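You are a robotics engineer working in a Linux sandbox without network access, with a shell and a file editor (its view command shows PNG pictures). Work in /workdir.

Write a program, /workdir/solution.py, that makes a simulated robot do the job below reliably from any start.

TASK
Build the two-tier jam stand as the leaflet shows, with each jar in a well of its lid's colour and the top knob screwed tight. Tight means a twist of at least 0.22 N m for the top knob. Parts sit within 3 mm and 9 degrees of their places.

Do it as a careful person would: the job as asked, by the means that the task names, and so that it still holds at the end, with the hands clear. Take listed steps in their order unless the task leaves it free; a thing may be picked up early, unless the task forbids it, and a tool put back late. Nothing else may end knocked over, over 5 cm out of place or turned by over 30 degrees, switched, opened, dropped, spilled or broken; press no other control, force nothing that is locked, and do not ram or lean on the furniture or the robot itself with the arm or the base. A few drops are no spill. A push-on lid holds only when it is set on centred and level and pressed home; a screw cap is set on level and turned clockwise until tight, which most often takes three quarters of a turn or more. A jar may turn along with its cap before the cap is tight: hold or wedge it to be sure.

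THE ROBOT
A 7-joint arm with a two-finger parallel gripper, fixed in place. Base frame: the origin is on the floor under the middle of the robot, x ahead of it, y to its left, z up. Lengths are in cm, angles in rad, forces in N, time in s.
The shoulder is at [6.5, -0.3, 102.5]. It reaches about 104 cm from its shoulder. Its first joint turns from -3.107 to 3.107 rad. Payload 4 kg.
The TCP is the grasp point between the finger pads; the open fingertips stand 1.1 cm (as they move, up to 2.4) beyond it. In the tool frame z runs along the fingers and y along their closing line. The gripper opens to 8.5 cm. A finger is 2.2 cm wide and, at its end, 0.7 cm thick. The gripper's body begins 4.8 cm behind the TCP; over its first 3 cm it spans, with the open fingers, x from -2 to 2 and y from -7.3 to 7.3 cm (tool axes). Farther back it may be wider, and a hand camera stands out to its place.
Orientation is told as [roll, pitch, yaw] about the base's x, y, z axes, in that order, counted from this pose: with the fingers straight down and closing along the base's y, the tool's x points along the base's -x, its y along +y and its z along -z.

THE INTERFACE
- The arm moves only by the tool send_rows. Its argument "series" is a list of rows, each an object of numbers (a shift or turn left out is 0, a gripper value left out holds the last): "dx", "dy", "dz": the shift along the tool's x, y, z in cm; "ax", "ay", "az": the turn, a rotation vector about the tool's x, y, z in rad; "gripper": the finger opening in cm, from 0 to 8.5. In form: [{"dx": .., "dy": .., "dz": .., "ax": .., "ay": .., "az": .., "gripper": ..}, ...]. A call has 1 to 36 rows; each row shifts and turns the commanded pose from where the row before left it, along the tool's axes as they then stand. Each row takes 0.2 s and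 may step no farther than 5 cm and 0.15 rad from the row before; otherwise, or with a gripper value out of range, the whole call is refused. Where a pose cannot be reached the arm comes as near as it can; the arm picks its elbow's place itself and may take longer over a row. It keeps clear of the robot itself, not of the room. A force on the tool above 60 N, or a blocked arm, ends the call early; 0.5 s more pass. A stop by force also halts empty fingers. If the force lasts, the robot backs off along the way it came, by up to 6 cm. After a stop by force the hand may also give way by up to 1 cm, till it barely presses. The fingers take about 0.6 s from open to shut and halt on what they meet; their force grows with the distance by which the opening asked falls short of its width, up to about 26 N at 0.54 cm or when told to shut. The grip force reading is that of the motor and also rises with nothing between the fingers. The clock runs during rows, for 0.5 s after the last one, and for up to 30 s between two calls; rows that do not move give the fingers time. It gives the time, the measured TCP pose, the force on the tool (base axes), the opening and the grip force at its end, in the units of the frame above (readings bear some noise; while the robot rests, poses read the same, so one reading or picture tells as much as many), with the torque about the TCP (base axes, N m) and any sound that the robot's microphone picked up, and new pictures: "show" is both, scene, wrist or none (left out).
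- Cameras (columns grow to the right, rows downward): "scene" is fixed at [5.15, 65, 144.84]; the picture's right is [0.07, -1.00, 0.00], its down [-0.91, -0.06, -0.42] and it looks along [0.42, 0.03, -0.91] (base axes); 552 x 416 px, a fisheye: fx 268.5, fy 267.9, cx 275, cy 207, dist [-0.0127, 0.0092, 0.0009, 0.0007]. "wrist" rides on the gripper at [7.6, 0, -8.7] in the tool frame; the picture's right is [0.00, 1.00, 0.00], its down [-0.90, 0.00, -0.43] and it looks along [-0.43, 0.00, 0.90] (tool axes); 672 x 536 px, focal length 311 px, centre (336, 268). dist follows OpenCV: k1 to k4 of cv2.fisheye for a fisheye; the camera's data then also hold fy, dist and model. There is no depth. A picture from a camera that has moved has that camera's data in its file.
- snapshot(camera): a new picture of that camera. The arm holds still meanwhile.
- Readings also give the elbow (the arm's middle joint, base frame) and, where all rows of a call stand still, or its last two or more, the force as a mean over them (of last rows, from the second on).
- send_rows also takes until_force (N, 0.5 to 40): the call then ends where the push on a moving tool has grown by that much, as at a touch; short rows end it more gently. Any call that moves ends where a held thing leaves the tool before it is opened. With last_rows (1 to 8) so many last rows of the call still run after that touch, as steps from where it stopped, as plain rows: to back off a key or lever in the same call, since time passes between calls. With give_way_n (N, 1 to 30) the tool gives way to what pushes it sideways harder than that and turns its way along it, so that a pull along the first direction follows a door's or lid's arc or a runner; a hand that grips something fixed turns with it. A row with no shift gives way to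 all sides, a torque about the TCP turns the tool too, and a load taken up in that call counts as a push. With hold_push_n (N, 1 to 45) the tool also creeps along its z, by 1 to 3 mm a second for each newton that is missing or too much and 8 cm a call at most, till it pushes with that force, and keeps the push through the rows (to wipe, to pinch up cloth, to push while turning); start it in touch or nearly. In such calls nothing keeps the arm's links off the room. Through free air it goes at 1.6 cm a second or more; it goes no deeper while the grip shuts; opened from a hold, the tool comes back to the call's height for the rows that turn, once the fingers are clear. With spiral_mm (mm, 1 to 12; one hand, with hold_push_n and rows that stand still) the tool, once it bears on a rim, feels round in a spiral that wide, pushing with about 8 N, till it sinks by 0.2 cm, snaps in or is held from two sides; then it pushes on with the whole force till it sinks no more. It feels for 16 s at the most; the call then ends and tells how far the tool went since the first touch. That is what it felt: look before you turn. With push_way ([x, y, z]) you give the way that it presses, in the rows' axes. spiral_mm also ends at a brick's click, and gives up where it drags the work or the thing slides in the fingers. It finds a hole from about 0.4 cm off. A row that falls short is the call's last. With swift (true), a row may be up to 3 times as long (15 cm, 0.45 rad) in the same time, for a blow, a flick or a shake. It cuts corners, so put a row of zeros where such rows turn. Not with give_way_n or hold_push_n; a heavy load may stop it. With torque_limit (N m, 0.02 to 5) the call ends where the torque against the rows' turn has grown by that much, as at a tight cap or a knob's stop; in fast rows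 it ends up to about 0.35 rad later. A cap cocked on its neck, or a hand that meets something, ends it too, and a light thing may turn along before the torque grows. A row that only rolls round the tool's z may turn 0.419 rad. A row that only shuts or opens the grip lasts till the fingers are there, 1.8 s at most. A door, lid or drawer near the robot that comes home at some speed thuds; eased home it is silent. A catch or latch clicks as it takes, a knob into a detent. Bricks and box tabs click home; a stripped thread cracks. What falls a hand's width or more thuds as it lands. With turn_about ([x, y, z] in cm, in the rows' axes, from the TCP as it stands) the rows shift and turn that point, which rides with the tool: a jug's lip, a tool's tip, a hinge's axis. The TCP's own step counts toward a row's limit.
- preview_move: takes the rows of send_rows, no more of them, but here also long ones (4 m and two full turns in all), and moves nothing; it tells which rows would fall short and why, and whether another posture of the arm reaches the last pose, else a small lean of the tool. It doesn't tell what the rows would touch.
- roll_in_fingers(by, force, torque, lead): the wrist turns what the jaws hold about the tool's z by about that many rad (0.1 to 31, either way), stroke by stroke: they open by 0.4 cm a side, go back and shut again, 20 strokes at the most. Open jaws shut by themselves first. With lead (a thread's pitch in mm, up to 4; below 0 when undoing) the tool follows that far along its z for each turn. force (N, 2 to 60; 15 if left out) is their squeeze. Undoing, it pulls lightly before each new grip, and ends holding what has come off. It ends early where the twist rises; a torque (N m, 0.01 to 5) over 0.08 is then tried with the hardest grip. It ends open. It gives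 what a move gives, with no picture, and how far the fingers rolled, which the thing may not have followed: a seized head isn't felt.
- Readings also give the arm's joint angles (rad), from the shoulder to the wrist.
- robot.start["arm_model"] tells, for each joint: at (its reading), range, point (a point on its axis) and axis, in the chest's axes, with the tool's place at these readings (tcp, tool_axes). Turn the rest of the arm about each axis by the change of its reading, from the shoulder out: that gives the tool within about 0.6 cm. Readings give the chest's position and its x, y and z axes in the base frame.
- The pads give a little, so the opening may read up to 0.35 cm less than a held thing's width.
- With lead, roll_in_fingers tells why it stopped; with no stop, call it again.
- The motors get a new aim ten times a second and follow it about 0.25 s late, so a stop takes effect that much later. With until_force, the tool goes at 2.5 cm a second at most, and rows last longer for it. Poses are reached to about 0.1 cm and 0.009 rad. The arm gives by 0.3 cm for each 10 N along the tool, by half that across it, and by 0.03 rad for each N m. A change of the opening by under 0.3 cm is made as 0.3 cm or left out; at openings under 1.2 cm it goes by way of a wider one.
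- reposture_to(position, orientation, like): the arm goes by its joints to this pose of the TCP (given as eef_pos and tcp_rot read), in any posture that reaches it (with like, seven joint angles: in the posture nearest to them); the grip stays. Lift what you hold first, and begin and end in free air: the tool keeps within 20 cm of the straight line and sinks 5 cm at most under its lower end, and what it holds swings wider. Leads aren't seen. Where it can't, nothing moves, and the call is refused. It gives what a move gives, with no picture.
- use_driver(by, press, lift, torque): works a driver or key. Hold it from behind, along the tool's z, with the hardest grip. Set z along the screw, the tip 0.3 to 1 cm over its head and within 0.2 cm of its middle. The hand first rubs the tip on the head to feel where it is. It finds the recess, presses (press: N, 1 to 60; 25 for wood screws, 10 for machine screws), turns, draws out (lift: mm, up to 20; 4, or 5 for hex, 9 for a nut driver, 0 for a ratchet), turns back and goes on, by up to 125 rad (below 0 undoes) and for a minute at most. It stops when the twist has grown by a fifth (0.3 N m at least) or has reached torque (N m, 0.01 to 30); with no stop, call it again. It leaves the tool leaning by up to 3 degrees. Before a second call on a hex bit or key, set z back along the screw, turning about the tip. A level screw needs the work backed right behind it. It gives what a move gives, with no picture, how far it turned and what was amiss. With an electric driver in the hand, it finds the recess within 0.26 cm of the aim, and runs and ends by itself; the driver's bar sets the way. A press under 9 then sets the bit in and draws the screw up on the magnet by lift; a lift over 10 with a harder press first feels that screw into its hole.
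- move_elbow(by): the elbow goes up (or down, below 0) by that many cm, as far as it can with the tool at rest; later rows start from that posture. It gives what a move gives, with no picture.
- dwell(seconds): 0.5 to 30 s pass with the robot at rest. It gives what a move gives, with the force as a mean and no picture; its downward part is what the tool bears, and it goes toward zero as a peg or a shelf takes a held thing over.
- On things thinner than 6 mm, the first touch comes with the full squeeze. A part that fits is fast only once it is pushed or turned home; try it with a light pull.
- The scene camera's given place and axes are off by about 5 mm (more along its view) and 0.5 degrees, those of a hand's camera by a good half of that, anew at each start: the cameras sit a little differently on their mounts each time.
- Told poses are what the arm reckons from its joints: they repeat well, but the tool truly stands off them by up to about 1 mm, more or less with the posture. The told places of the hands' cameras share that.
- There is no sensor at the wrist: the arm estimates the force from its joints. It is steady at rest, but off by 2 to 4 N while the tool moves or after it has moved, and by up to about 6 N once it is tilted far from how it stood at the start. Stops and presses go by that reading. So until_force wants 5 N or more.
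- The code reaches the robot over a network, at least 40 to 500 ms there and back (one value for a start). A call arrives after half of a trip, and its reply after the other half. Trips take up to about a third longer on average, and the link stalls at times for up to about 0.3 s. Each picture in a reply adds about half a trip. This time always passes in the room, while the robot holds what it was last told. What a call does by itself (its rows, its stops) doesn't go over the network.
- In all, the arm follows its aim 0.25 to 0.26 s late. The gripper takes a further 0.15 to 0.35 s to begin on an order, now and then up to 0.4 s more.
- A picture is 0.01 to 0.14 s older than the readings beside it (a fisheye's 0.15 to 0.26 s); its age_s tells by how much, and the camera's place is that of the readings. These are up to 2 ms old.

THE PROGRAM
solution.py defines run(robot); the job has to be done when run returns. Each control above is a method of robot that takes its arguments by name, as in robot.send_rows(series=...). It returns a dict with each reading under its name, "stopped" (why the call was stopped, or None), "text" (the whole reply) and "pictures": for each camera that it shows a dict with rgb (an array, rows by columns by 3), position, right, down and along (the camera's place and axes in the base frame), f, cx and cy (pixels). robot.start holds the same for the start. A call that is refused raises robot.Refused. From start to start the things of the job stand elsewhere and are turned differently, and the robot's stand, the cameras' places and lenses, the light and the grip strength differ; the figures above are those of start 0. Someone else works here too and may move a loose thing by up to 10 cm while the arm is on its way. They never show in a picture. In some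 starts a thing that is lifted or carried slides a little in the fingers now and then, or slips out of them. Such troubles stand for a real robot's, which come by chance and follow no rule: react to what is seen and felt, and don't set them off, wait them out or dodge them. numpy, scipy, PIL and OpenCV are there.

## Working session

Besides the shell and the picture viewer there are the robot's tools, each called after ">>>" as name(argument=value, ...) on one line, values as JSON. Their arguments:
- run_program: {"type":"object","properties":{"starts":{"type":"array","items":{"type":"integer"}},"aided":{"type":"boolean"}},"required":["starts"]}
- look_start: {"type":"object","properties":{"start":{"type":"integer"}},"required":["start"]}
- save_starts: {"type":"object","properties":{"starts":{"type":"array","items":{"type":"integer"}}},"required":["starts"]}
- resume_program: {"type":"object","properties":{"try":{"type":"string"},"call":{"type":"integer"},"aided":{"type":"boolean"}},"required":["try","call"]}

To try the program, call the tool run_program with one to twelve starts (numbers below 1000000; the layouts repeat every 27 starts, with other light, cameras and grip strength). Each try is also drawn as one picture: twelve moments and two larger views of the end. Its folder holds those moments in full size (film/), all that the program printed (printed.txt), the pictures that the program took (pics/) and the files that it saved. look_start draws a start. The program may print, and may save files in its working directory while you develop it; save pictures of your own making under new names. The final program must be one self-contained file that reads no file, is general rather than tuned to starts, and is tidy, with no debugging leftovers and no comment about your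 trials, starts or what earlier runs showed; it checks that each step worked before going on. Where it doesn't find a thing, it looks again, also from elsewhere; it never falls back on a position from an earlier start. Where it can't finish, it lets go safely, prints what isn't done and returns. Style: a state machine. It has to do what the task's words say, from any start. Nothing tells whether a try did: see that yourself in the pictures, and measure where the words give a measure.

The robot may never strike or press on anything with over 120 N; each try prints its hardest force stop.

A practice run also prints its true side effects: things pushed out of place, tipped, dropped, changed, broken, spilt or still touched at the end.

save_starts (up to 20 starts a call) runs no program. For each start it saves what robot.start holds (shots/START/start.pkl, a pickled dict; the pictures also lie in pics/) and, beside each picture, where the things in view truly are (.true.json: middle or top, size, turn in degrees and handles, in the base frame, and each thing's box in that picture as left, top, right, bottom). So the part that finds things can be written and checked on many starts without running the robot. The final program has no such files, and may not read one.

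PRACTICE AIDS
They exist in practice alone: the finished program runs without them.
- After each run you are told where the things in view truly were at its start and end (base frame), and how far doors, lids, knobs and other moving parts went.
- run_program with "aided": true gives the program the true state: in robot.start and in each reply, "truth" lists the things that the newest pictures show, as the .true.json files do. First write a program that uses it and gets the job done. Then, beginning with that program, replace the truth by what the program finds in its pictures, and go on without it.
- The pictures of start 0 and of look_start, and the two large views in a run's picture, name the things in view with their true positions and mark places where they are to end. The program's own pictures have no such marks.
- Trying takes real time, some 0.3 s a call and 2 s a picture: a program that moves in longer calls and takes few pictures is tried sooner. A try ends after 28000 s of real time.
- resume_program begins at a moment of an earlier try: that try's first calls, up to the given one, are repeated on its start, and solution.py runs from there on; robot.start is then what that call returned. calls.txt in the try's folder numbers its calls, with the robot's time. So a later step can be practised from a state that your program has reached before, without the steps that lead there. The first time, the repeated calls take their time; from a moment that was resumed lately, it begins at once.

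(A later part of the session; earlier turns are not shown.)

```bash
cd /workdir && ls && wc -l src/*.py dev/*.py && cat build.sh && cat src/a_base.py src/b_parts.py
```

```text
build.sh
dev
log.txt
pics
runs
shots
solution.py
src
src_v15
start0
   180 src/a_base.py
   193 src/b_parts.py
   417 src/c_vision.py
   258 src/d_world.py
   507 src/e_planner.py
    99 src/f_arm.py
   440 src/g_task.py
    86 dev/base.py
    18 dev/col.py
    17 dev/data.py
     4 dev/ed.py
    18 dev/handgrid.py
    92 dev/hook.py
     1 dev/known.py
    16 dev/lib.py
    12 dev/mont.py
    14 dev/mont2.py
    10 dev/mont3.py
     4 dev/mont4.py
    31 dev/snap.py
    21 dev/t_dbg.py
    11 dev/t_det.py
    28 dev/t_fit.py
    15 dev/t_ik.py
    13 dev/t_map.py
    31 dev/t_plan.py
    30 dev/t_shape.py
    22 dev/t_sim.py
    14 dev/t_slide.py
    19 dev/t_sup.py
     9 dev/t_time.py
    24 dev/t_world.py
    20 dev/t_yaw.py
  2674 total
#!/bin/sh
cd /workdir; cat src/[a-z]_*.py > solution.py; for f in "$@"; do cat dev/$f.py >> solution.py; done; python -c "import solution" && wc -l solution.py
"""Builds the two-tier jam stand of the leaflet.

The hand camera finds the parts by colour, locates them by fitting their outlines and
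calibrates itself on them. A planner picks hand poses that are in reach and clear of
the other things. A state machine works through the leaflet's steps and checks each.
Lengths are in cm, angles in rad, all in the robot's base frame unless said otherwise.
"""
from collections import Counter, namedtuple
from enum import Enum
from itertools import islice

import cv2
import numpy as np
from scipy.spatial.transform import Rotation

UP = np.array([0.0, 0.0, 1.0])
TABLE = 74.0
HIGH = 106.0  # a hand at this height is above everything on the table


# ---------------------------------------------------------------- geometry

def wrap(angle, period=2 * np.pi):
    return (angle + period / 2) % period - period / 2


def unit(v):
    return v / max(np.linalg.norm(v), 1e-9)


def ramp(x, low, high):
    """0 at low, 1 at high."""
    return np.clip((x - low) / (high - low), 0, 1)


def way(angle):
    """The level unit vector at this angle, or one for each of an array of angles."""
    return np.stack([np.cos(angle), np.sin(angle), np.zeros_like(angle)], -1)


def circle(count):
    return way((np.arange(count) + 0.5) * 2 * np.pi / count)


def apart(a, b):
    """The level distance between points."""
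    a, b = np.asarray(a), np.asarray(b)
    return np.hypot(a[..., 0] - b[..., 0], a[..., 1] - b[..., 1])


def bearing(a, b):
    """The direction in which b lies from a."""
    a, b = np.asarray(a), np.asarray(b)
    return np.arctan2(b[..., 1] - a[..., 1], b[..., 0] - a[..., 0])


def at_height(point, z):
    return np.array([point[0], point[1], z], float)


def combinations(*lists):
    """All ways to take one value from each list, as rows."""
    return np.stack(np.meshgrid(*lists, indexing="ij"), -1).reshape(-1, len(lists)).astype(float)


def separation(*gaps):
    """The signed distance that results from gaps along directions at right angles."""
    outside = np.sqrt(sum(np.maximum(gap, 0) ** 2 for gap in gaps))
    widest = gaps[0]
    for gap in gaps[1:]:
        widest = np.maximum(widest, gap)
    return outside + np.minimum(widest, 0)


def rot(vector):
    return Rotation.from_rotvec(vector).as_matrix()


def rotvec(matrix):
    return Rotation.from_matrix(matrix).as_rotvec()


def spin(axis, angle):
    """Rotations about a coordinate axis (0, 1 or 2), for one angle or an array of them."""
    angle = np.asarray(angle, float)
    i, j = (axis + 1) % 3, (axis + 2) % 3
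    m = np.zeros(angle.shape + (3, 3))
    m[..., axis, axis] = 1
    m[..., i, i] = m[..., j, j] = np.cos(angle)
    m[..., j, i] = np.sin(angle)
    m[..., i, j] = -np.sin(angle)
    return m


# ---------------------------------------------------------------- the robot's build

# A pose of the hand is [x, y, z, heading, tilt]: the camera is on the heading's side of the
# hand, and the fingers are swung that way from straight down by the tilt.

SHOULDER = np.array([6.0, 0.0, 102.47])
MAST = np.array([-7.7, 13.0])
UPPER_ARM, FOREARM, WRIST_TO_TCP = 42.1, 31.43, 30.95
JOINT_LIMITS = np.array([3.05, 2.2, 3.05, 2.53, 3.05, 2.04, 3.05])
FINGERS_DOWN = np.diag([-1.0, 1.0, -1.0])
OPEN, PAD = 8.5, 1.1  # the widest opening, and half the width of a finger


def azimuth(point):
    return bearing(SHOULDER, point)


def radius(point):
    return apart(point, SHOULDER)


def attitude(heading, tilt):
    """The tool's axes at this heading and tilt."""
    return spin(2, heading) @ spin(1, -np.asarray(tilt)) @ np.diag([1.0, -1.0, -1.0])


def axes_at(poses):
    return attitude(poses[..., 3], poses[..., 4])


def raised(poses, height):
    return poses + np.multiply.outer(height, [0, 0, 1, 0, 0])


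def at_pose(pose, z):
    return raised(pose, z - pose[2])


def ring_pose(angle, distance, z, tilt):
    """The pose at this azimuth and distance from the shoulder that heads outward."""
    return np.array([*at_height(SHOULDER + distance * way(angle), z), angle, tilt])


def arc(start, end):
    """A route from one pose to another that leads round the shoulder."""
    count = int(abs(azimuth(end) - azimuth(start)) / 0.5) + 2
    route = np.linspace(start, end, count)
    angles, distances = np.linspace(*[(azimuth(pose), radius(pose)) for pose in (start, end)], count).T
    route[:, :2] = (SHOULDER + distances[:, None] * way(angles))[:, :2]
    return route


def tool_pose(reply):
    turn = Rotation.from_euler("xyz", reply["tcp_rot"]).as_matrix()
    return np.array(reply["eef_pos"], float), turn @ FINGERS_DOWN


def fingertip(opening):
    """How far the fingertips stand beyond the TCP."""
    return np.sqrt(5.7 ** 2 - (opening / 2 - 0.65) ** 2) - 3.3


def hand_hulls(opening):
    """Convex pieces of the hand that its camera sees, as corner points in the tool frame."""
    gap, tip = opening / 2, fingertip(opening)
    knuckle = combinations((-1.9, 1.9), (gap + 0.1, gap + 3.1), (tip - 4.7,))
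    pad = np.vstack([combinations((-PAD, PAD), (gap, gap + 0.85), (tip,)),
                     combinations((-PAD, PAD), (gap, gap + 1.4), (tip - 1.9, tip - 3.8))])
    joint = np.vstack([combinations((-1.4, 1.4), (gap + 0.1, gap + 1.9), (tip - 3.5,)), knuckle])
    links = np.vstack([knuckle, combinations((-1.9, 1.9), (0.7, 7.3), (-7.0,))])
    right = [pad, joint, links]
    return right + [h * [1, -1, 1] for h in right] + [combinations((-2, 2), (-3.5, 3.5), (-4.8, -7.0))]


def hand_boxes(opening):
    """One half of the hand, from the fingertip to the wrist, as ranges along the tool's axes."""
    gap, tip = opening / 2, fingertip(opening)
    return np.array([[(-PAD, PAD), (gap, gap + 0.9), (tip - 1.0, tip)],
                     [(-PAD, PAD), (gap, gap + 1.35), (tip - 3.8, tip - 1.0)],
                     [(-1.95, 1.95), (gap, gap + 3.1), (-4.8, tip - 3.8)],
                     [(-2.0, 2.0), (-1.0, 6.4 + 0.22 * gap), (-10.4, -4.8)],
                     [(-5.5, 0.0), (-1.0, 2.0), (-12.4, -8.7)],
                     [(0.0, 10.2), (-1.0, 1.5), (-12.5, -8.4)],
                     [(-3.75, 3.75), (-1.0, 3.75), (-15.0, -10.4)],
                     [(-4.5, 8.6), (-1.0, 4.6), (-17.5, -14.3)],
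                     [(-4.5, 4.5), (-1.0, 4.5), (-WRIST_TO_TCP, -17.5)]])


# ---------------------------------------------------------------- the parts

RED, ORANGE, PURPLE = "red jar", "orange jar", "purple jar"
FOOT, LARGE, SMALL = "foot", "large tier", "small tier"
BLACK, BRASS, GREEN = "black sleeve", "brass sleeve", "green sleeve"
WASHER, KNOB = "washer", "top knob"
JARS, TIERS, SLEEVES = (RED, ORANGE, PURPLE), (LARGE, SMALL), (BLACK, BRASS, GREEN)
STACK = (BLACK, LARGE, BRASS, SMALL, GREEN, WASHER, KNOB)  # on the post, from the bottom up

# radius and height
SIZE = {RED: (2.07, 4.2), ORANGE: (2.07, 4.2), PURPLE: (2.07, 4.2),
        FOOT: (7.2, 20.6), LARGE: (11.5, 2.8), SMALL: (7.8, 2.8),
        BLACK: (1.23, 2.0), BRASS: (1.23, 5.2), GREEN: (1.23, 3.4),
        WASHER: (1.62, 0.8), KNOB: (1.63, 3.6)}
COUNT = {kind: 4 if kind in JARS else 1 for kind in SIZE}

FOOT_RIM, FOOT_TOP, POST_TOP = 1.0, 2.0, 17.2  # heights on the foot; the stud stands on the post
PLATE, RING = 0.7, 1.3  # heights on a tier
LID, LABEL, KNOB_HEAD = 3.2, (0.89, 2.49), (1.8, 3.1)  # heights on a jar and on the knob
POST, HUB, HOLE = 0.49, 1.24, 0.54  # half widths of the square shapes
GLASS, STUD, STUD_TIP, SLEEVE_BORE, WASHER_BORE, KNOB_TOP = 2.06, 0.38, 0.28, 0.87, 0.5, 1.27  # radii
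WELL, WELL_RING = 2.25, 2.64  # radii of a well, inside and outside
TIER_PLAY = 0.035  # the angle by which a tier can tip on the post


def wells(kind):
    """The middles of a part's wells in its own frame, each with the jar that it takes."""
    if kind == LARGE:
        return [(8.7 * way(k * np.pi / 4), (RED, ORANGE)[k % 2]) for k in range(8)]
    return [(5.0 * way(k * np.pi / 2), PURPLE) for k in range(4) if kind == SMALL]


def seat(kind):
    """The height at which a part sits on the post."""
    return TABLE + FOOT_TOP + sum(SIZE[below][1] for below in STACK[:STACK.index(kind)])


def line(a, b, count, weight):
    """Edge samples (point, tangent, weight) along a straight edge."""
    s = (np.arange(count)[:, None] + 0.5) / count
    return np.hstack([a + s * (b - a), np.tile(np.append(unit(b - a), weight), (count, 1))])


def round_edges(eye, r, z0, z1, count, middle=(0, 0, 0), bore=False, crease=0.5, low=0.4, sides=0):
    """Edge samples of a cylinder or a bore that are seen from eye.

    crease weighs the near end's rim where it meets a visible wall, low the far end's rim.
    """
    out = circle(count)
    to_eye = (eye - middle) * [1, 1, 0]
    wall_seen = (out @ to_eye > r) != bore
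    if eye[2] < (z0 + z1) / 2:
        z0, z1 = z1, z0
    cap_seen = abs(eye[2] - z0) > abs(z1 - z0)
    found = []
    for z, weight in ((z1, np.where(wall_seen, crease if cap_seen else 1.0, float(cap_seen))),
                      (z0, low * wall_seen)):
        found.append(np.column_stack([middle + r * out + z * UP, np.cross(UP, out), weight]))
    distance = np.linalg.norm(to_eye)
    if sides and distance > r + 0.15 * abs(eye[2] - z1):
        for sign in (-1, 1):
            side = middle + r * way(bearing(middle, eye) + sign * np.arccos(r / distance))
            found.append(line(side + z0 * UP, side + z1 * UP, sides, 1.0))
    found = np.vstack(found)
    return found[found[:, 6] > 0]


def wall_edge(eye, r, z, count, weight):
    """Edge samples of a line round a cylinder's wall, where it faces the eye well."""
    out = circle(count)
    out = out[out @ eye - r > 0.17 * abs(eye[2] - z)]
    return np.column_stack([r * out + z * UP, np.cross(UP, out), np.full(len(out), weight)])


def square_edges(eye, half, z0, z1, count, rim=1.0, upright=1.0, crease=0.5):
    """Edge samples of the top rim and the upright edges of a square prism."""
    found = [np.zeros((0, 7))]
    for k in range(4):
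        normal, onward = way(k * np.pi / 2), way((k + 1) * np.pi / 2)
        corner = half * (normal + onward)
        seen = eye @ normal > half, eye @ onward > half
        if rim:
            middle = half * normal + z1 * UP
            found.append(line(middle - 0.8 * half * onward, middle + 0.8 * half * onward,
                              count, rim * (crease if seen[0] else 1.0)))
        if upright and any(seen):
            found.append(line(corner + z0 * UP, corner + z1 * UP, count, upright * (crease if all(seen) else 1.0)))
    return np.vstack(found)


def outline(kind, eye):
    """Edge samples of a part as seen from eye, all in the part's own frame."""
    r, height = SIZE[kind]
    if kind in JARS:
        found = [round_edges(eye, r, LID, height - 0.05, 48, crease=0, low=0.15, sides=3)]
        found += [wall_edge(eye, GLASS, z, 48, 0.7) for z in LABEL]
    elif kind in SLEEVES:
        found = [round_edges(eye, r, 0, height, 32, low=0.3, sides=int(2 * height)),
                 round_edges(eye, SLEEVE_BORE, 0, height, 24, bore=True, crease=1, low=0)]
    elif kind == WASHER:
        found = [round_edges(eye, r, 0, height, 40, crease=1, low=0),
                 round_edges(eye, WASHER_BORE, 0, height, 12, bore=True, crease=1, low=0)]
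    elif kind == KNOB:
        found = [round_edges(eye, r, *KNOB_HEAD, 40, crease=0, low=0.5, sides=3),
                 round_edges(eye, KNOB_TOP, 0, height, 10, crease=1, low=0)]
    elif kind in TIERS:
        found = [round_edges(eye, r, 0, PLATE, 72, crease=0.3, low=0),
                 square_edges(eye, HUB, PLATE, height, 5, upright=0.5),
                 square_edges(eye, HOLE, 0, height, 2, upright=0, crease=1)]
        for middle, _ in wells(kind):
            found.append(round_edges(eye, WELL_RING, PLATE, RING, 20, middle, crease=0))
            found.append(round_edges(eye, WELL, PLATE, RING, 20, middle, bore=True, crease=0))
    else:
        found = [round_edges(eye, r, 0, FOOT_RIM, 72, crease=0, low=0.3),
                 round_edges(eye, STUD, POST_TOP + 0.5, height - 0.2, 12, crease=0, low=0, sides=8),
                 round_edges(eye, STUD_TIP, 0, height, 12, crease=1, low=0)]
    return np.vstack(found)


class Thing:
    """A part and its pose: the middle of its underside, and its axes."""

    def __init__(self, kind, origin, axes=None, score=0.0):
        self.kind, self.score = kind, score
        self.origin = np.array(origin, float)
        self.axes = np.eye(3) if axes is None else np.array(axes, float)
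        self.radius, self.height = SIZE[kind]

    def copy(self):
        return Thing(self.kind, self.origin, self.axes, self.score)

    def take_pose(self, other):
        self.origin, self.axes = other.origin.copy(), other.axes.copy()

    def point(self, local):
        return self.origin + np.asarray(local, float) @ self.axes.T

    def out_of(self, origin, axes):
        """This thing, taken from a frame with this origin and these axes into the base frame."""
        return Thing(self.kind, origin + axes @ self.origin, axes @ self.axes, self.score)

    def into(self, origin, axes):
        return self.out_of(-axes.T @ origin, axes.T)

    @property
    def middle(self):
        return self.point(self.height / 2 * UP)

    @property
    def yaw(self):
        return float(np.arctan2(self.axes[1, 0], self.axes[0, 0]))

    @property
    def lean(self):
        return float(np.arccos(np.clip(self.axes[2, 2], -1, 1)))

    def edges(self, eye):
        """Points, tangents and weights of the edges that are seen from eye."""
        found = outline(self.kind, (eye - self.origin) @ self.axes)
        return self.point(found[:, :3]), found[:, 3:6] @ self.axes.T, found[:, 6]

    def solids(self):
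        """Upright cylinders (x, y, radius, bottom, top) that enclose the thing."""
        if self.lean > 0.3:
            x, y, z = self.middle
            half = self.radius * np.sin(self.lean) + self.height / 2 * abs(np.cos(self.lean))
            return np.array([[x, y, np.hypot(self.radius, self.height / 2), z - half, z + half]])
        if self.kind == FOOT:
            shape = [(self.radius, FOOT_RIM), (4.0, 1.8), (POST * 2 ** 0.5, self.height)]
        elif self.kind in TIERS:
            shape = [(self.radius, RING), (HUB * 2 ** 0.5, self.height)]
        else:
            shape = [(self.radius, self.height)]
        x, y, z = self.origin
        return np.array([[x, y, r, z, z + top] for r, top in shape])


def solids_of(things):
    return np.vstack([np.zeros((0, 5))] + [thing.solids() for thing in things])


def carry_along(things, before, after):
    """Moves things as if they were fixed to a part that went from one pose to another."""
    for thing in things:
        thing.take_pose(thing.into(before.origin, before.axes).out_of(after.origin, after.axes))


def shift_along(things, before, after):
    """Shifts things by as much as a part went from one pose to another."""
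    for thing in things:
        thing.origin = thing.origin + after.origin - before.origin
```

```bash
cd /workdir && cat src/c_vision.py
```

```text
# ---------------------------------------------------------------- pictures and outlines

def sample(image, uv):
    """Values of an image at an array of pixel places."""
    flat = np.asarray(uv, np.float32).reshape(-1, 2)
    size = len(flat)
    grid = np.resize(flat, (size // 1000 + 1, 1000, 2))
    values = cv2.remap(image, grid, None, cv2.INTER_LINEAR, borderMode=cv2.BORDER_REPLICATE)
    return values.reshape((-1,) + image.shape[2:])[:size].reshape(np.shape(uv)[:-1] + image.shape[2:])


def blur(image, sigma):
    return cv2.GaussianBlur(image, (0, 0), sigma)


class Mount:
    """What is learnt about the hand camera: its offset from the told pose, and its colour cast."""

    def __init__(self):
        self.offset = np.zeros(6)
        self.cast = np.array([1.04, 1.0, 0.9], np.float32)

    def learn_cast(self, views):
        grey = np.vstack([view.grey_pixels(view.rgb / self.cast) for view in views])
        if len(grey) > 1000:
            cast = np.median(grey, 0) * self.cast
            self.cast = cast / cast.mean()
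        for view in views:
            view.update()


class View:
    """A picture of the hand camera with its geometry, colours and edges."""

    def __init__(self, reply, mount):
        picture = reply["pictures"]["wrist"]
        self.mount = mount
        self.blockers = []
        self.tcp, self.tool = tool_pose(reply)
        self.opening = float(reply["grip_width"])
        self.told_eye = np.array(picture["position"], float)
        self.told_axes = np.array([picture["right"], picture["down"], picture["along"]], float)
        self.focal, self.centre = picture["f"], np.array([picture["cx"], picture["cy"]], float)
        self.rgb = blur(np.asarray(picture["rgb"], np.float32), 0.8)
        gain = 1 / (blur(self.rgb.mean(2), 4) + 20)[..., None]
        self.gx = cv2.Sobel(self.rgb, cv2.CV_32F, 1, 0, scale=1 / 8) * gain
        self.gy = cv2.Sobel(self.rgb, cv2.CV_32F, 0, 1, scale=1 / 8) * gain
        xx, yy, xy = (self.gx ** 2).sum(2), (self.gy ** 2).sum(2), (self.gx * self.gy).sum(2)
        self.grain = np.dstack([xx - yy, 2 * xy]) / (xx + yy + 0.1 ** 2)[..., None]
        self.update()

    def update(self):
        """Takes over the mount's calibration."""
        self.eye = self.told_eye + self.mount.offset[:3] @ self.told_axes
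        self.axes = rot(self.mount.offset[3:]).T @ self.told_axes
        hidden = np.zeros(self.rgb.shape[:2], np.uint8)
        for corners in hand_hulls(self.opening):
            uv = self.project(self.tcp + corners @ self.tool.T)
            cv2.fillConvexPoly(hidden, cv2.convexHull(np.round(uv).astype(np.int32)), 1)
        hidden[[0, -1]] = hidden[:, [0, -1]] = 1
        margin = 9 if self.mount.offset.any() else 25
        self.clear = (1 - cv2.dilate(hidden, np.ones((margin, margin), np.uint8))).astype(np.float32)
        balanced = self.rgb / self.mount.cast
        grey = self.grey_pixels(balanced)
        self.colour = balanced / (float(np.median(grey.mean(1))) if len(grey) > 300 else 140.0)

    def grey_pixels(self, image):
        pixels = image[::4, ::4][self.clear[::4, ::4] > 0]
        return pixels[(pixels.min(1) > 0.8 * pixels.max(1)) & (pixels.max(1) > 75)]

    def project(self, points):
        local = (np.asarray(points) - self.eye) @ self.axes.T
        return self.centre + self.focal * local[..., :2] / np.maximum(local[..., 2:], 0.5)

    def on_level(self, uv, z):
        """Where the rays through these pixels meet a level plane."""
        flat = (np.asarray(uv, float) - self.centre) / self.focal
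        rays = flat @ self.axes[:2] + self.axes[2]
        return self.eye + rays * (z - self.eye[2]) / np.minimum(rays[..., 2:], -0.05)

    def scale(self, point):
        """Pixels for each cm at this point."""
        return self.focal / max((point - self.eye) @ self.axes[2], 1.0)

    def unblocked(self, points, own=None):
        """Which of these points no blocker hides; own is the thing that they lie on."""
        free = np.ones(points.shape[:-1], bool)
        ray = self.eye - points
        length = np.maximum((ray[..., :2] ** 2).sum(-1), 1e-9)
        for x, y, r, bottom, top in solids_of(thing for thing in self.blockers if thing is not own):
            enter = np.maximum((bottom - points[..., 2]) / np.maximum(ray[..., 2], 1e-6), 0)
            leave = np.minimum((top - 0.05 - points[..., 2]) / np.maximum(ray[..., 2], 1e-6), 1)
            nearest = (((x, y) - points[..., :2]) * ray[..., :2]).sum(-1) / length
            passing = points + ray * np.minimum(np.maximum(nearest, enter), leave)[..., None]
            free &= (enter > leave) | (apart(passing, (x, y)) > r + 0.1)
        return free

    def shows(self, points, own=None):
        return (sample(self.clear, self.project(points)) > 0.99) & self.unblocked(points, own)

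    def colours(self, points, own=None):
        """The colours of those points that are in view."""
        return sample(self.colour, self.project(points))[self.shows(points, own)]

    def coverage(self, thing):
        """The share of a thing's outline that is in view."""
        points, _, weights = thing.edges(self.eye)
        return float(weights @ self.shows(points, thing) / weights.sum())

    def trace(self, thing):
        """A thing's edges in this picture: points, pixels, pixel normals, weights, and their full sum."""
        points, tangents, weights = thing.edges(self.eye)
        uv = self.project(points)
        step = self.project(points + 0.01 * tangents) - uv
        normals = step[:, ::-1] * [1, -1] / np.maximum(np.linalg.norm(step, axis=1, keepdims=True), 1e-9)
        return points, uv, normals, weights * self.unblocked(points, thing), weights.sum()

    def match(self, thing, shifts, most=1000):
        """How well edges run along a thing's outline (-1 to 1), for each shift of it in pixels."""
        _, uv, normals, weights, whole = self.trace(thing)
        stride = np.count_nonzero(weights) // most + 1
        keep = np.flatnonzero(weights)[::stride]
        if not len(keep):
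            return np.zeros(len(shifts))
        uv, (nx, ny), weights = uv[keep], normals[keep].T, weights[keep] * stride
        places = uv + shifts[:, None]
        seen = sample(self.clear, places) * weights
        agreement = (sample(self.grain, places) * np.stack([nx ** 2 - ny ** 2, 2 * nx * ny], 1)).sum(-1)
        least = 0.15 if thing in self.blockers else 0.5
        return (agreement * seen).sum(1) / np.maximum(seen.sum(1), least * whole)

    def support(self, thing):
        return float(self.match(thing, np.zeros((1, 2)))[0])

    def slide(self, thing, reach):
        """Shifts a thing on its level, by up to reach, to where its outline matches best."""
        anchor = thing.middle if thing.lean > 0.3 else thing.point(UP * min(thing.height, 3.0))
        span = min(reach * self.scale(anchor), 100)
        steps = np.linspace(-span, span, 2 * int(span / 1.4) + 3)
        shifts = combinations(steps, steps)
        scores = self.match(thing, shifts, 130)
        best = int(np.argmax(scores))
        thing.origin = thing.origin + self.on_level(self.project(anchor) + shifts[best], anchor[2]) - anchor
        return float(scores[best])

    def scan(self, thing, direction, least, most):
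        """Shifts a thing in a direction to where its outline matches best, and tells by how much."""
        start, steps, scores = thing.origin, np.arange(least, most, 0.1), []
        for step in steps:
            thing.origin = start + step * direction
            scores.append(self.match(thing, combinations((-2, -1, 0, 1, 2), (-0.5, 0.5))).max())
        best = steps[np.argmax(scores)]
        thing.origin = start + best * direction
        return best

    def across(self, places, normals):
        """The strength of the picture's edges at these places, across these normals."""
        change = sample(self.gx, places) * normals[..., :1] + sample(self.gy, places) * normals[..., 1:]
        return np.linalg.norm(change, axis=-1)

    def measure(self, thing, reach):
        """Finds the picture's edges near a thing's outline.

        Gives the outline's points, their gaps to the edges in pixels, the gaps' gradients
        with respect to a shift of the points, and weights.
        """
        points, uv, normals, weights, _ = self.trace(thing)
        steps = np.arange(-reach - 0.5, reach + 0.6, 0.5)
        strength = self.across(uv[:, None] + steps[:, None] * normals[:, None], normals[:, None])
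        left, mid, right = strength[:, :-2], strength[:, 1:-1], strength[:, 2:]
        peaks = (mid >= left) * (mid > right) * np.sqrt(mid) * np.exp(-0.5 * (steps[1:-1] / reach) ** 2)
        pick = np.arange(len(uv)), peaks.argmax(1)
        left, mid, right = left[pick], mid[pick], right[pick]
        gaps = steps[1:-1][pick[1]] + 0.25 * (right - left) / np.maximum(2 * mid - left - right, 1e-6)
        weights = weights * (peaks[pick] > 0) * ramp(mid, 0.03, 0.14) * (sample(self.clear, uv) > 0.99)
        depth = np.maximum((points - self.eye) @ self.axes[2], 0.5)
        inward = -(normals * (uv - self.centre)).sum(1) / self.focal
        gradients = np.column_stack([normals, inward]) @ self.axes * (self.focal / depth)[:, None]
        keep = weights > 0
        return points[keep], gaps[keep], gradients[keep], weights[keep]


def at_rest(thing):
    """The ways in which a thing at rest may be off: rows of (shift, turn), each one standard deviation."""
    turns = thing.kind in TIERS or thing.lean > 0.3
    return np.diag([2.0, 2.0, 0, 0, 0, 0.3 * turns])


def in_fingers(view, slide=None):
    """The ways in which a held thing may be off, if it has slid in this direction or not at all."""
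    ways = np.diag([0.06, 0.05, 0.06, 0.003, 0.01, 0.005]) @ np.kron(np.eye(2), view.tool.T)
    if slide is not None:
        ways[[0, 2], :3] = 0.06 * np.cross(view.tool[:, 1], slide), 0.3 * slide
    return lambda _: ways


def on_post(_):
    """The ways in which a tier may be off, given its play on the post."""
    return np.diag([0.1, 0.1, 0.03, 0.015, 0.015, 0.03])


def adjust(sightings, freedom=at_rest, mount=None, reaches=(3, 2, 2, 1.5)):
    """Fits things to the pictures that show them; sightings is a list of (thing, views).

    With a mount, the camera's offset is fitted along with them.
    """
    views = {view for _, seen in sightings for view in seen}
    ways = [freedom(thing) for thing, _ in sightings]
    mount_ways = np.diag([0.4] * 3 + [0.008] * 3)
    total = np.zeros(6 * len(sightings) + 6)
    if mount:
        total[-6:] = mount.offset / np.diag(mount_ways)
    for reach in reaches:
        normal, right = np.eye(len(total)), -total
        for i, (thing, seen) in enumerate(sightings):
            slots = np.r_[6 * i:6 * i + 6, -6:0]
            for view in seen:
                points, gaps, gradients, weights = view.measure(thing, reach)
                own = np.hstack([gradients, np.cross(points - thing.middle, gradients)]) @ ways[i].T
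                camera = -np.hstack([gradients @ view.told_axes.T,
                                     np.cross(points - view.eye, gradients) @ view.axes.T]) @ mount_ways
                rows = np.hstack([own, camera * bool(mount)])
                weights = weights / (1 + (gaps / (0.4 * reach)) ** 2) * min(1.0, 60 / max(weights.sum(), 1))
                normal[np.ix_(slots, slots)] += rows.T @ (rows * weights[:, None])
                right[slots] += rows.T @ (gaps * weights)
        change = np.linalg.solve(normal, right)
        total = total + change
        for i, (thing, _) in enumerate(sightings):
            step, middle = change[6 * i:6 * i + 6] @ ways[i], thing.middle
            thing.axes = rot(step[3:]) @ thing.axes
            thing.origin = middle + step[:3] - thing.axes[:, 2] * thing.height / 2
        if mount:
            mount.offset = total[-6:] @ mount_ways
            for view in views:
                view.update()


class Post(Thing):
    """The square part of the foot's post, whose edges tell how the foot is turned."""

    def edges(self, eye):
        found = square_edges((eye - self.origin) @ self.axes, POST, 5.0, POST_TOP - 0.3, 40, rim=0, crease=1)
        return self.point(found[:, :3]), found[:, 3:6] @ self.axes.T, found[:, 6]


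def turn_to_post(views, foot):
    """Turns the foot so that its square post fits these pictures."""
    def strength(yaw):
        post = Post(FOOT, foot.origin, spin(2, yaw))
        traces = [(view, view.trace(post)) for view in views]
        return sum(np.mean(np.sqrt(view.across(uv, normals)) * sample(view.clear, uv))
                   for view, (_, uv, normals, _, _) in traces)

    post = Post(FOOT, foot.origin, spin(2, max(np.arange(60) * np.pi / 120, key=strength)))
    adjust([(post, views)], lambda _: np.diag([0.1, 0.1, 0, 0, 0, 0.1]), reaches=(2, 2, 1.5, 1.5))
    foot.axes = post.axes


# ---------------------------------------------------------------- colours and detection

def tints(colour):
    """How much (0 to 1) each white-balanced colour looks like each material."""
    hsv = cv2.cvtColor(np.asarray(colour, np.float32).reshape(-1, 1, 3), cv2.COLOR_RGB2HSV)
    hue, saturation, value = np.moveaxis(hsv.reshape(np.shape(colour)), -1, 0)

    def near(middle, width):
        return ramp(abs(wrap(hue - middle, 360)), width + 8, width)

    shadow = near(35, 20) * ramp(saturation + 0.6 * value, 0.85, 0.7)
    return {RED: near(0, 9) * ramp(saturation, 0.15, 0.4) * ramp(value, 0.15, 0.3),
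            ORANGE: near(29, 12) * ramp(saturation, 0.2, 0.75) * ramp(value, 0.4, 0.8),
            PURPLE: near(285, 38) * ramp(saturation, 0.12, 0.35) * ramp(value, 0.06, 0.14),
            "wood": near(35, 15) * ramp(saturation, 0.25, 0.4) * ramp(value, 0.2, 0.4),
            "table": np.maximum(ramp(saturation, 0.25, 0.15), shadow) * ramp(value, 0.14, 0.24)
            * ramp(value, 1.5, 1.35)}


def ring_colours(view, thing, radii, z, count=16):
    """Colours on circles about a thing's axis, where they are in view."""
    return view.colours(thing.point(np.vstack([r * circle(count) + z * UP for r in radii])), thing)


def surroundings(view, thing):
    """Colours just outside a thing's silhouette."""
    height = FOOT_RIM if thing.kind == FOOT else thing.height
    ends = view.project(thing.point([0 * UP, height * UP]))
    rims = thing.point([(thing.radius + 0.9) * circle(20) + z * UP for z in (0, height)])
    outward = (view.project(rims) - ends[:, None]) @ (ends[1] - ends[0]) * [[-1], [1]] >= 0
    return view.colours(rims[outward], thing)


def likeness(view, thing):
    """How well (0 to 1) the colours at a thing's place suit its kind."""
    kind, height = thing.kind, thing.height
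    radii = {FOOT: (4, 6), LARGE: (3, 5), SMALL: (6.8,), KNOB: (0.4, 0.9, 1.4), WASHER: (0.9, 1.2)}
    radii = radii.get(kind, (0.8, 1.6) if kind in JARS else (1.05,))
    top = ring_colours(view, thing, radii, height if thing.radius < 5 else PLATE)
    around = surroundings(view, thing)
    if len(top) < 8 * len(radii) or len(around) < 6:
        return 0.0
    on_grey = tints(around)["table"]
    ground = np.median(around[on_grey > 0.5] if (on_grey > 0.5).sum() > 2 else around, 0)
    r, g, b = np.maximum(np.median(top, 0), 0.01) / np.maximum(ground, 0.02)
    light, blue, green = (r + g + b) / 3, b / r, g / max(r, b)
    bore = ring_colours(view, thing, (0.1 if kind == WASHER else 0.4,), height, 6)
    hollow = 1 - np.median(bore.mean(1)) / max(np.median(top.mean(1)), 0.02) if len(bore) else 0.0
    shiny = ramp(light, 1.1, 1.3) * ramp(blue, 0.98, 0.9)
    brassy = max(ramp(blue, 0.75, 0.5), shiny) * ramp(green, 1.15, 1.02) * ramp(g / r, 0.3, 0.42)
    if kind in JARS:
        fit = ramp(tints(top)[kind].mean(), 0.05, 0.45) * ramp(blue if kind == ORANGE else 0, 0.85, 0.7)
    elif kind in TIERS:
        painted = paint(view, thing, np.array([thing.yaw]))[0]
        fit = ramp(tints(top)["wood"].mean(), 0.1, 0.4) * ramp(painted, 0.1, 0.4)
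    elif kind in (FOOT, BLACK):
        fit = ramp(light, 0.85, 0.65) * ramp(green, 1.35, 1.15) * ramp(blue, 0.5, 0.7) * ramp(blue, 2.2, 1.7)
    elif kind == GREEN:
        fit = ramp(green, 1.1, 1.3)
    elif kind == WASHER:
        fit = ramp(light, 1.05, 1.2) * ramp(hollow, 0.1, 0.25) * ramp(blue, 0.55, 0.7)
    elif kind == BRASS:
        fit = brassy * ramp(hollow, 0.1, 0.4)
    else:
        fit = brassy
    return float(fit * ramp(on_grey.mean(), 0.15, 0.4))


def paint(view, tier, yaws):
    """For each of these yaws of a tier, how much of its red or purple rings shows that colour."""
    jar = wells(tier.kind)[0][1]
    rings = np.vstack([middle + (WELL + WELL_RING) / 2 * circle(12) + RING * UP
                       for middle, kind in wells(tier.kind) if kind == jar])
    points = tier.origin + np.einsum("yij,pj->ypi", spin(2, yaws), rings)
    seen = view.shows(points, tier)
    return (tints(sample(view.colour, view.project(points)))[jar] * seen).sum(1) / np.maximum(seen.sum(1), 12)


def turn_to_paint(view, thing):
    """Turns a tier so that its coloured rings lie where the picture shows them."""
    if thing.kind in TIERS:
        yaws = np.arange(45) * np.pi / 90
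        thing.axes = spin(2, yaws[np.argmax(paint(view, thing, yaws))])


def locate(view, thing, reach):
    """Moves a thing to where its outline fits a picture, within reach of its place, and gives the support."""
    if view.slide(thing, reach) < 0.2:
        return 0.0
    adjust([(thing, [view])], reaches=(3, 2, 1.5))
    return max(view.support(thing), 0.0)


class Chart:
    """A picture redrawn on a level plane, for finding blobs of known size."""
    CELL = 0.3

    def __init__(self, view, z):
        height = view.eye[2] - z
        ahead = view.on_level(view.centre, z) - view.eye
        middle = view.eye + ahead * min(1.0, 0.8 * height / max(np.hypot(*ahead[:2]), 1e-6))
        steps = np.arange(-1.3 * height - 4, 1.3 * height + 4, self.CELL)
        self.points = combinations(middle[0] + steps, middle[1] + steps, [z]).reshape(len(steps), -1, 3)
        uv = view.project(self.points)
        self.colour = sample(view.colour, uv)
        self.clear = sample(view.clear, uv)
        self.clear[self.clear > 0] *= view.unblocked(self.points[self.clear > 0])

    def mean(self, image, sigma):
        return blur(image * self.clear, sigma / self.CELL) / (blur(self.clear, sigma / self.CELL) + 1e-3)

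    def blobs(self, image, r, floor, most, where=True):
        """The places where image is higher in a disc of radius r than round it."""
        response = (self.mean(image, 0.5 * r) - self.mean(image, 1.1 * r)) * ((self.clear > 0.99) & where)
        size = 2 * int(r / self.CELL) + 1
        peaks = (response > floor) & (response >= cv2.dilate(response, np.ones((size, size), np.uint8)))
        return self.points[peaks][np.argsort(-response[peaks])[:most]]

    def seeds(self, wanted):
        """Places worth a closer look, each with a kind of part that might be there."""
        tint = tints(self.colour)
        red, _, blue = np.moveaxis(np.log(self.colour + 0.15), -1, 0)
        on_table = self.mean(tint["table"], 3.0) > 0.2
        on_wood = self.mean(tint["wood"], 3.0) > 0.35
        searches = [((kind,), tint[kind], 2.2, 0.1, 8) for kind in JARS]
        searches += [(SLEEVES + (KNOB,), -blue, 1.4, 0.08, 35, on_table),
                     ((WASHER, KNOB, BRASS), red, 1.6, 0.025, 35, on_table),
                     (TIERS, -self.colour[..., 0], 1.5, 0.06, 6, on_wood),
                     ((FOOT,), -blue, 7.0, 0.1, 6)]
        return [(point, kind) for kinds, *search in searches if any(kind in wanted for kind in kinds)
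                for point in self.blobs(*search) for kind in kinds if kind in wanted]


def detect(view, wanted):
    """The wanted kinds of parts that stand on the table in a picture."""
    found = []
    for point, kind in Chart(view, TABLE + 2.5).seeds(wanted):
        blob_height = FOOT_RIM if kind == FOOT else SIZE[kind][1] * (0.8 if kind in JARS + (WASHER,) else 0.6)
        thing = Thing(kind, at_height(view.on_level(view.project(point), TABLE + blob_height), TABLE))
        for reach in (1.2, 0.6) if kind in TIERS else (2.0 if kind == FOOT else 1.2,):
            turn_to_paint(view, thing)
            match = view.slide(thing, reach)
        if match > 0.25 and likeness(view, thing) > 0.1:
            adjust([(thing, [view])], reaches=(3, 2, 1.5))
            thing.score = view.support(thing) * likeness(view, thing)
            if thing.score > 0.3:
                found.append(thing)
    return best_apart(found)


def best_apart(things):
    """Of things that claim the same place, keeps the best rated."""
    kept = []
    for thing in sorted(things, key=lambda t: -t.score * t.radius ** 0.25):
        if all(apart(thing.middle, k.middle) > thing.radius + k.radius - 0.8 for k in kept):
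            kept.append(thing)
    return kept
```

```bash
cd /workdir && cat src/d_world.py
```

```text
# ---------------------------------------------------------------- what is where

class Leaflet:
    """The leaflet as an obstacle: a board that leans back from its foot line."""
    TOP, LEAN = 101.5, 0.38

    def __init__(self, a, b):
        self.middle = at_height((a + b) / 2, TABLE)
        self.along = unit(at_height(b - a, 0))
        self.half = max(apart(a, b) / 2, 42 - apart(a, b) / 2) + 1
        front = np.cross(UP, self.along)
        self.front = front * np.sign(front @ (SHOULDER - self.middle))

    def distance(self, points):
        offset = points - self.middle
        ahead = offset @ (self.front * np.cos(self.LEAN) + UP * np.sin(self.LEAN))
        return separation(ahead, abs(offset @ self.along) - self.half, points[..., 2] - self.TOP)


def find_leaflet(views):
    """Finds the leaflet's foot line: the near side of a wide patch that is white and printed."""
    cell, steps = 0.5, np.arange(-120, 120, 0.5)
    points = combinations(SHOULDER[0] + steps, steps, [TABLE]).reshape(len(steps), -1, 3)
    votes, seen = np.zeros((2,) + points.shape[:2], np.float32)
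    for view in views:
        uv = view.project(points)
        colour, clear = sample(view.colour, uv), sample(view.clear, uv)
        votes += clear * ramp(colour.min(2), 1.18, 1.28)
        seen += clear
    white = (votes > 0.45 * np.maximum(seen, 1)) & (radius(points) > 50)
    white = cv2.morphologyEx(white.astype(np.uint8), cv2.MORPH_CLOSE, np.ones((3, 3), np.uint8))
    count, labels, stats, _ = cv2.connectedComponentsWithStats(white)
    if count < 2 or stats[1:, cv2.CC_STAT_AREA].max() * cell ** 2 < 100:
        return None
    patch = points[labels == 1 + np.argmax(stats[1:, cv2.CC_STAT_AREA])][:, :2].astype(np.float32)
    hull = cv2.approxPolyDP(cv2.convexHull(patch), 1.0, True)[:, 0]
    near = [(a, b) for a, b in zip(hull, np.roll(hull, 1, 0))
            if abs(wrap(bearing(a, b) - azimuth((a + b) / 2), np.pi)) > 0.9 and radius((a + b) / 2) < radius(patch.mean(0))]
    return Leaflet(*max(near, key=lambda ends: apart(*ends))) if near else None


def rate(view, thing, reach):
    """Fits a thing near its place in a picture and gives the evidence (0 to 1) that it is there."""
    return locate(view, thing, reach) * (0.5 + 0.5 * likeness(view, thing))


class World:
    """The loose parts, the stand as far as it is built, the held part, and the leaflet."""

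    def __init__(self):
        self.mount = Mount()
        self.guesses = []
        self.stand = []
        self.held = None
        self.leaflet = None
        self.area = None
        self.handled = Counter()  # how often each part was taken up
        self.failed = []  # poses of the hand that did not work

    def blockers(self):
        return self.stand + ([self.held] if self.held else [])

    def wanted(self):
        """How many parts of each kind are still loose."""
        return Counter(COUNT) - Counter(thing.kind for thing in self.blockers())

    def loose(self, kind=None):
        """The loose parts, as far as they are known."""
        left, found = self.wanted(), []
        for thing in best_apart([t for t in self.guesses if left[t.kind] and t.score > 0.3]):
            left[thing.kind] -= 1
            if left[thing.kind] >= 0 and kind in (None, thing.kind):
                found.append(thing)
        return found

    def missing(self):
        """How many loose parts of each kind are not found."""
        return self.wanted() - Counter(thing.kind for thing in self.loose())

    def obstacles(self):
        loose = self.loose()
        return self.stand + loose + [t for t in self.guesses if t.score > 0.5 and t not in loose]

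    def riders(self, tier):
        """The jars that stand on a tier."""
        return [thing for thing in self.stand if thing.kind in {jar for _, jar in wells(tier.kind)}]

    def on_stand(self, kind):
        return next((thing for thing in self.stand if thing.kind == kind), None)

    def forget(self, thing):
        self.guesses = [t for t in self.guesses if apart(t.middle, thing.middle) > thing.radius]
        self.stand = [t for t in self.stand if t is not thing]

    def take(self, thing):
        self.forget(thing)
        self.held = thing
        self.handled[thing] += 1

    def put(self, thing, on_stand):
        self.held = None
        (self.stand if on_stand else self.guesses).append(thing)

    def margin(self, points):
        """How far points lie inside the area in which the parts were laid out."""
        return np.array([cv2.pointPolygonTest(self.area, (float(p[0]), float(p[1])), True) for p in points])

    def lookouts(self, count):
        """Spots all over the area of the parts, others for each count."""
        steps = np.arange(-100, 100, 20.0) + 7.5 * count % 20
        spots = combinations(steps, steps, [TABLE])
        return list(spots[(self.margin(spots) > -8) & (radius(spots) > 25)])

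    def add(self, found):
        for thing in found:
            if self.leaflet and self.leaflet.distance(thing.origin) < 0:
                continue
            if all(t.kind != thing.kind or apart(t.middle, thing.middle) > 1.5 for t in self.guesses):
                self.guesses.append(thing)

    def sightings(self, views, reach):
        """Rates each guess by all of these pictures, and pairs it with those that show it."""
        pairs = []
        for thing in self.guesses:
            probes = {view: thing.copy() for view in views if view.coverage(thing) > 0.6}
            scores = {view: rate(view, probe, reach) for view, probe in probes.items()}
            seen = [view for view, score in scores.items() if score > 0.35]
            if scores:
                thing.score = (sum(scores.values()) + max(scores.values())) / (len(scores) + 1.3)
            if seen:
                thing.origin = np.median([probes[view].origin for view in seen], 0)
                pairs.append((thing, seen))
        return pairs

    def calibrate(self, views, more=()):
        """Fits the camera's mount and the places of the parts to these pictures and any more sightings."""
        for reach, reaches in ((1.3, (7, 5, 4, 3, 2)), (0.4, (3, 2, 1.5, 1.5))):
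            pairs, sure = self.sightings(views, reach), self.loose()
            adjust([pair for pair in pairs if pair[0] in sure] + list(more), mount=self.mount, reaches=reaches)
            for view in views:
                view.update()
        self.guesses = [thing for thing in self.guesses if thing.score > 0.25]

    def map_table(self, views):
        self.leaflet = find_leaflet(views)
        guesses, self.guesses = sorted(self.guesses, key=lambda t: -t.score), []
        self.add(guesses)
        rims = np.vstack([thing.origin + thing.radius * circle(12) for thing in self.loose()])
        self.area = cv2.convexHull(rims[:, :2].astype(np.float32))

    def see(self, view):
        """Brings the loose parts up to date with a picture."""
        for thing in self.guesses:
            if view.coverage(thing) > 0.7:
                probe, near = thing.copy(), ramp(view.scale(thing.middle), 3, 14)
                score = rate(view, probe, 0.9)
                thing.score += (0.15 + 0.55 * near) * (score - thing.score)
                if score > 0.4 and (near > 0.6 or apart(probe.origin, thing.origin) > 0.4):
                    thing.take_pose(probe)
        wanted = self.wanted()
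        self.guesses = [thing for thing in self.guesses if thing.score > 0.2 and wanted[thing.kind]]
        found = detect(view, wanted)
        for thing in found:
            thing.score *= 0.75
        self.add(found)

    def landmark(self, view):
        """The wide part of the stand that a picture shows best."""
        return max((thing for thing in self.stand if thing.radius > 5), key=view.coverage)

    def stand_is_there(self, view):
        """Whether a picture shows the stand in its place; None if too little of it is in view."""
        mark = self.landmark(view)
        if view.coverage(mark) < 0.25:
            return None
        steps = np.linspace(-0.5, 0.5, 13) * view.scale(mark.origin)
        if mark.kind in TIERS:
            self.refit_tier(view, mark)
        return bool(view.match(mark, combinations(steps, steps), 150).max() > 0.28)

    def find_stand(self, view):
        """Looks for the stand up to a hand's breadth from its place, and tells whether it was found."""
        mark, blockers = self.landmark(view), view.blockers
        view.blockers = [thing for thing in blockers if thing is self.held]
        found, steps = [], np.arange(-12, 12.1, 3)
        for offset in combinations(steps, steps, [0]):
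            probe = Thing(mark.kind, mark.origin + offset)
            for reach in (1.8, 0.6):
                turn_to_paint(view, probe)
                match = view.slide(probe, reach)
            probe.score = locate(view, probe, 0.4) if match > 0.3 else 0.0
            found.append(probe)
        view.blockers = blockers
        best = max(found, key=lambda thing: thing.score)
        if best.score > 0.35:
            carry_along(self.stand, mark.copy(), best)
        return best.score > 0.35

    def refit_load(self, view):
        """Fits the held part to a picture; it may have slid, most likely straight down."""
        held, before, fits = self.held, self.held.copy(), []
        for direction, handicap in ((-UP, 0.0), (view.tool[:, 2], 0.1)):
            held.take_pose(before)
            if abs(view.scan(held, direction, -0.6, 2.7)) < 0.25:
                held.take_pose(before)
                direction = None
            adjust([(held, [view])], in_fingers(view, direction), reaches=(6, 4, 3, 2, 1.5))
            fits.append((view.support(held) - handicap, held.copy()))
        held.take_pose(max(fits, key=lambda fit: fit[0])[1])
        return view.support(held)

    def refit_knob(self, view, knob):
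        """Fits the height of the knob on its thread to a close picture and gives the support."""
        knob.origin = at_height(self.stand[0].origin, seat(KNOB))
        view.scan(knob, UP, -0.9, 1.8)
        adjust([(knob, [view])], lambda _: np.diag([0.05, 0.05, 0.3, 0, 0, 0]))
        return view.support(knob)

    def confirms(self, view, part):
        """Whether a picture shows a part of the stand where it is meant to be."""
        steps = np.linspace(-0.4, 0.4, 13) * view.scale(part.middle)
        return bool(view.match(part, combinations(steps, steps), 150).max() > (0.4 if part.kind in JARS else 0.25))

    def check_jars(self, views):
        """Counts a jar as loose again if these pictures don't show it down in its well."""
        for jar in [thing for thing in self.stand if thing.kind in JARS]:
            seen = [view for view in views if view.coverage(jar) > 0.5]
            nominal = jar.copy()
            adjust([(jar, seen)], lambda _: np.diag([0.3, 0.3, 0.3, 0.04, 0.04, 0]), reaches=(6, 4, 3, 2, 1.5))
            jar.score = max((view.support(jar) for view in seen), default=1.0)
            if jar.score < 0.35 or apart(jar.middle, nominal.middle) > 0.6 or jar.middle[2] > nominal.middle[2] + 0.4:
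                self.forget(jar)
                self.guesses.append(jar)
            else:
                jar.take_pose(nominal)

    def refit_tier(self, view, tier):
        """Fits a tier, which has play on the post and tips toward its jars, to a picture."""
        before, riders = tier.copy(), self.riders(tier)
        burden = sum((jar.origin - tier.origin for jar in riders), np.zeros(3)) * [1, 1, 0]
        tipped = rot(TIER_PLAY * np.cross(UP, burden) / max(np.linalg.norm(burden), 12))
        tier.origin = at_height(self.stand[0].origin, seat(tier.kind))
        fits = []
        for turn in np.linspace(-0.1, 0.1, 11):
            tier.axes = tipped @ spin(2, before.yaw + turn)
            fits.append((view.match(tier, combinations(*[(-2, 0, 2)] * 2)).max() - abs(turn) / 2, turn, tier.axes))
        tier.axes = max(fits)[2]
        adjust([(tier, [view])], on_post, reaches=(4, 3, 2, 1.5))
        carry_along(riders, before, tier)

    def refit_post(self, view):
        """Fits the place of the post to a close picture."""
        foot = self.stand[0]
        before = foot.copy()
        adjust([(foot, [view])], lambda _: np.diag([0.15, 0.15, 0, 0, 0, 0]), reaches=(5, 4, 3, 2, 1.5))
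        shift_along(self.stand[1:], before, foot)
```

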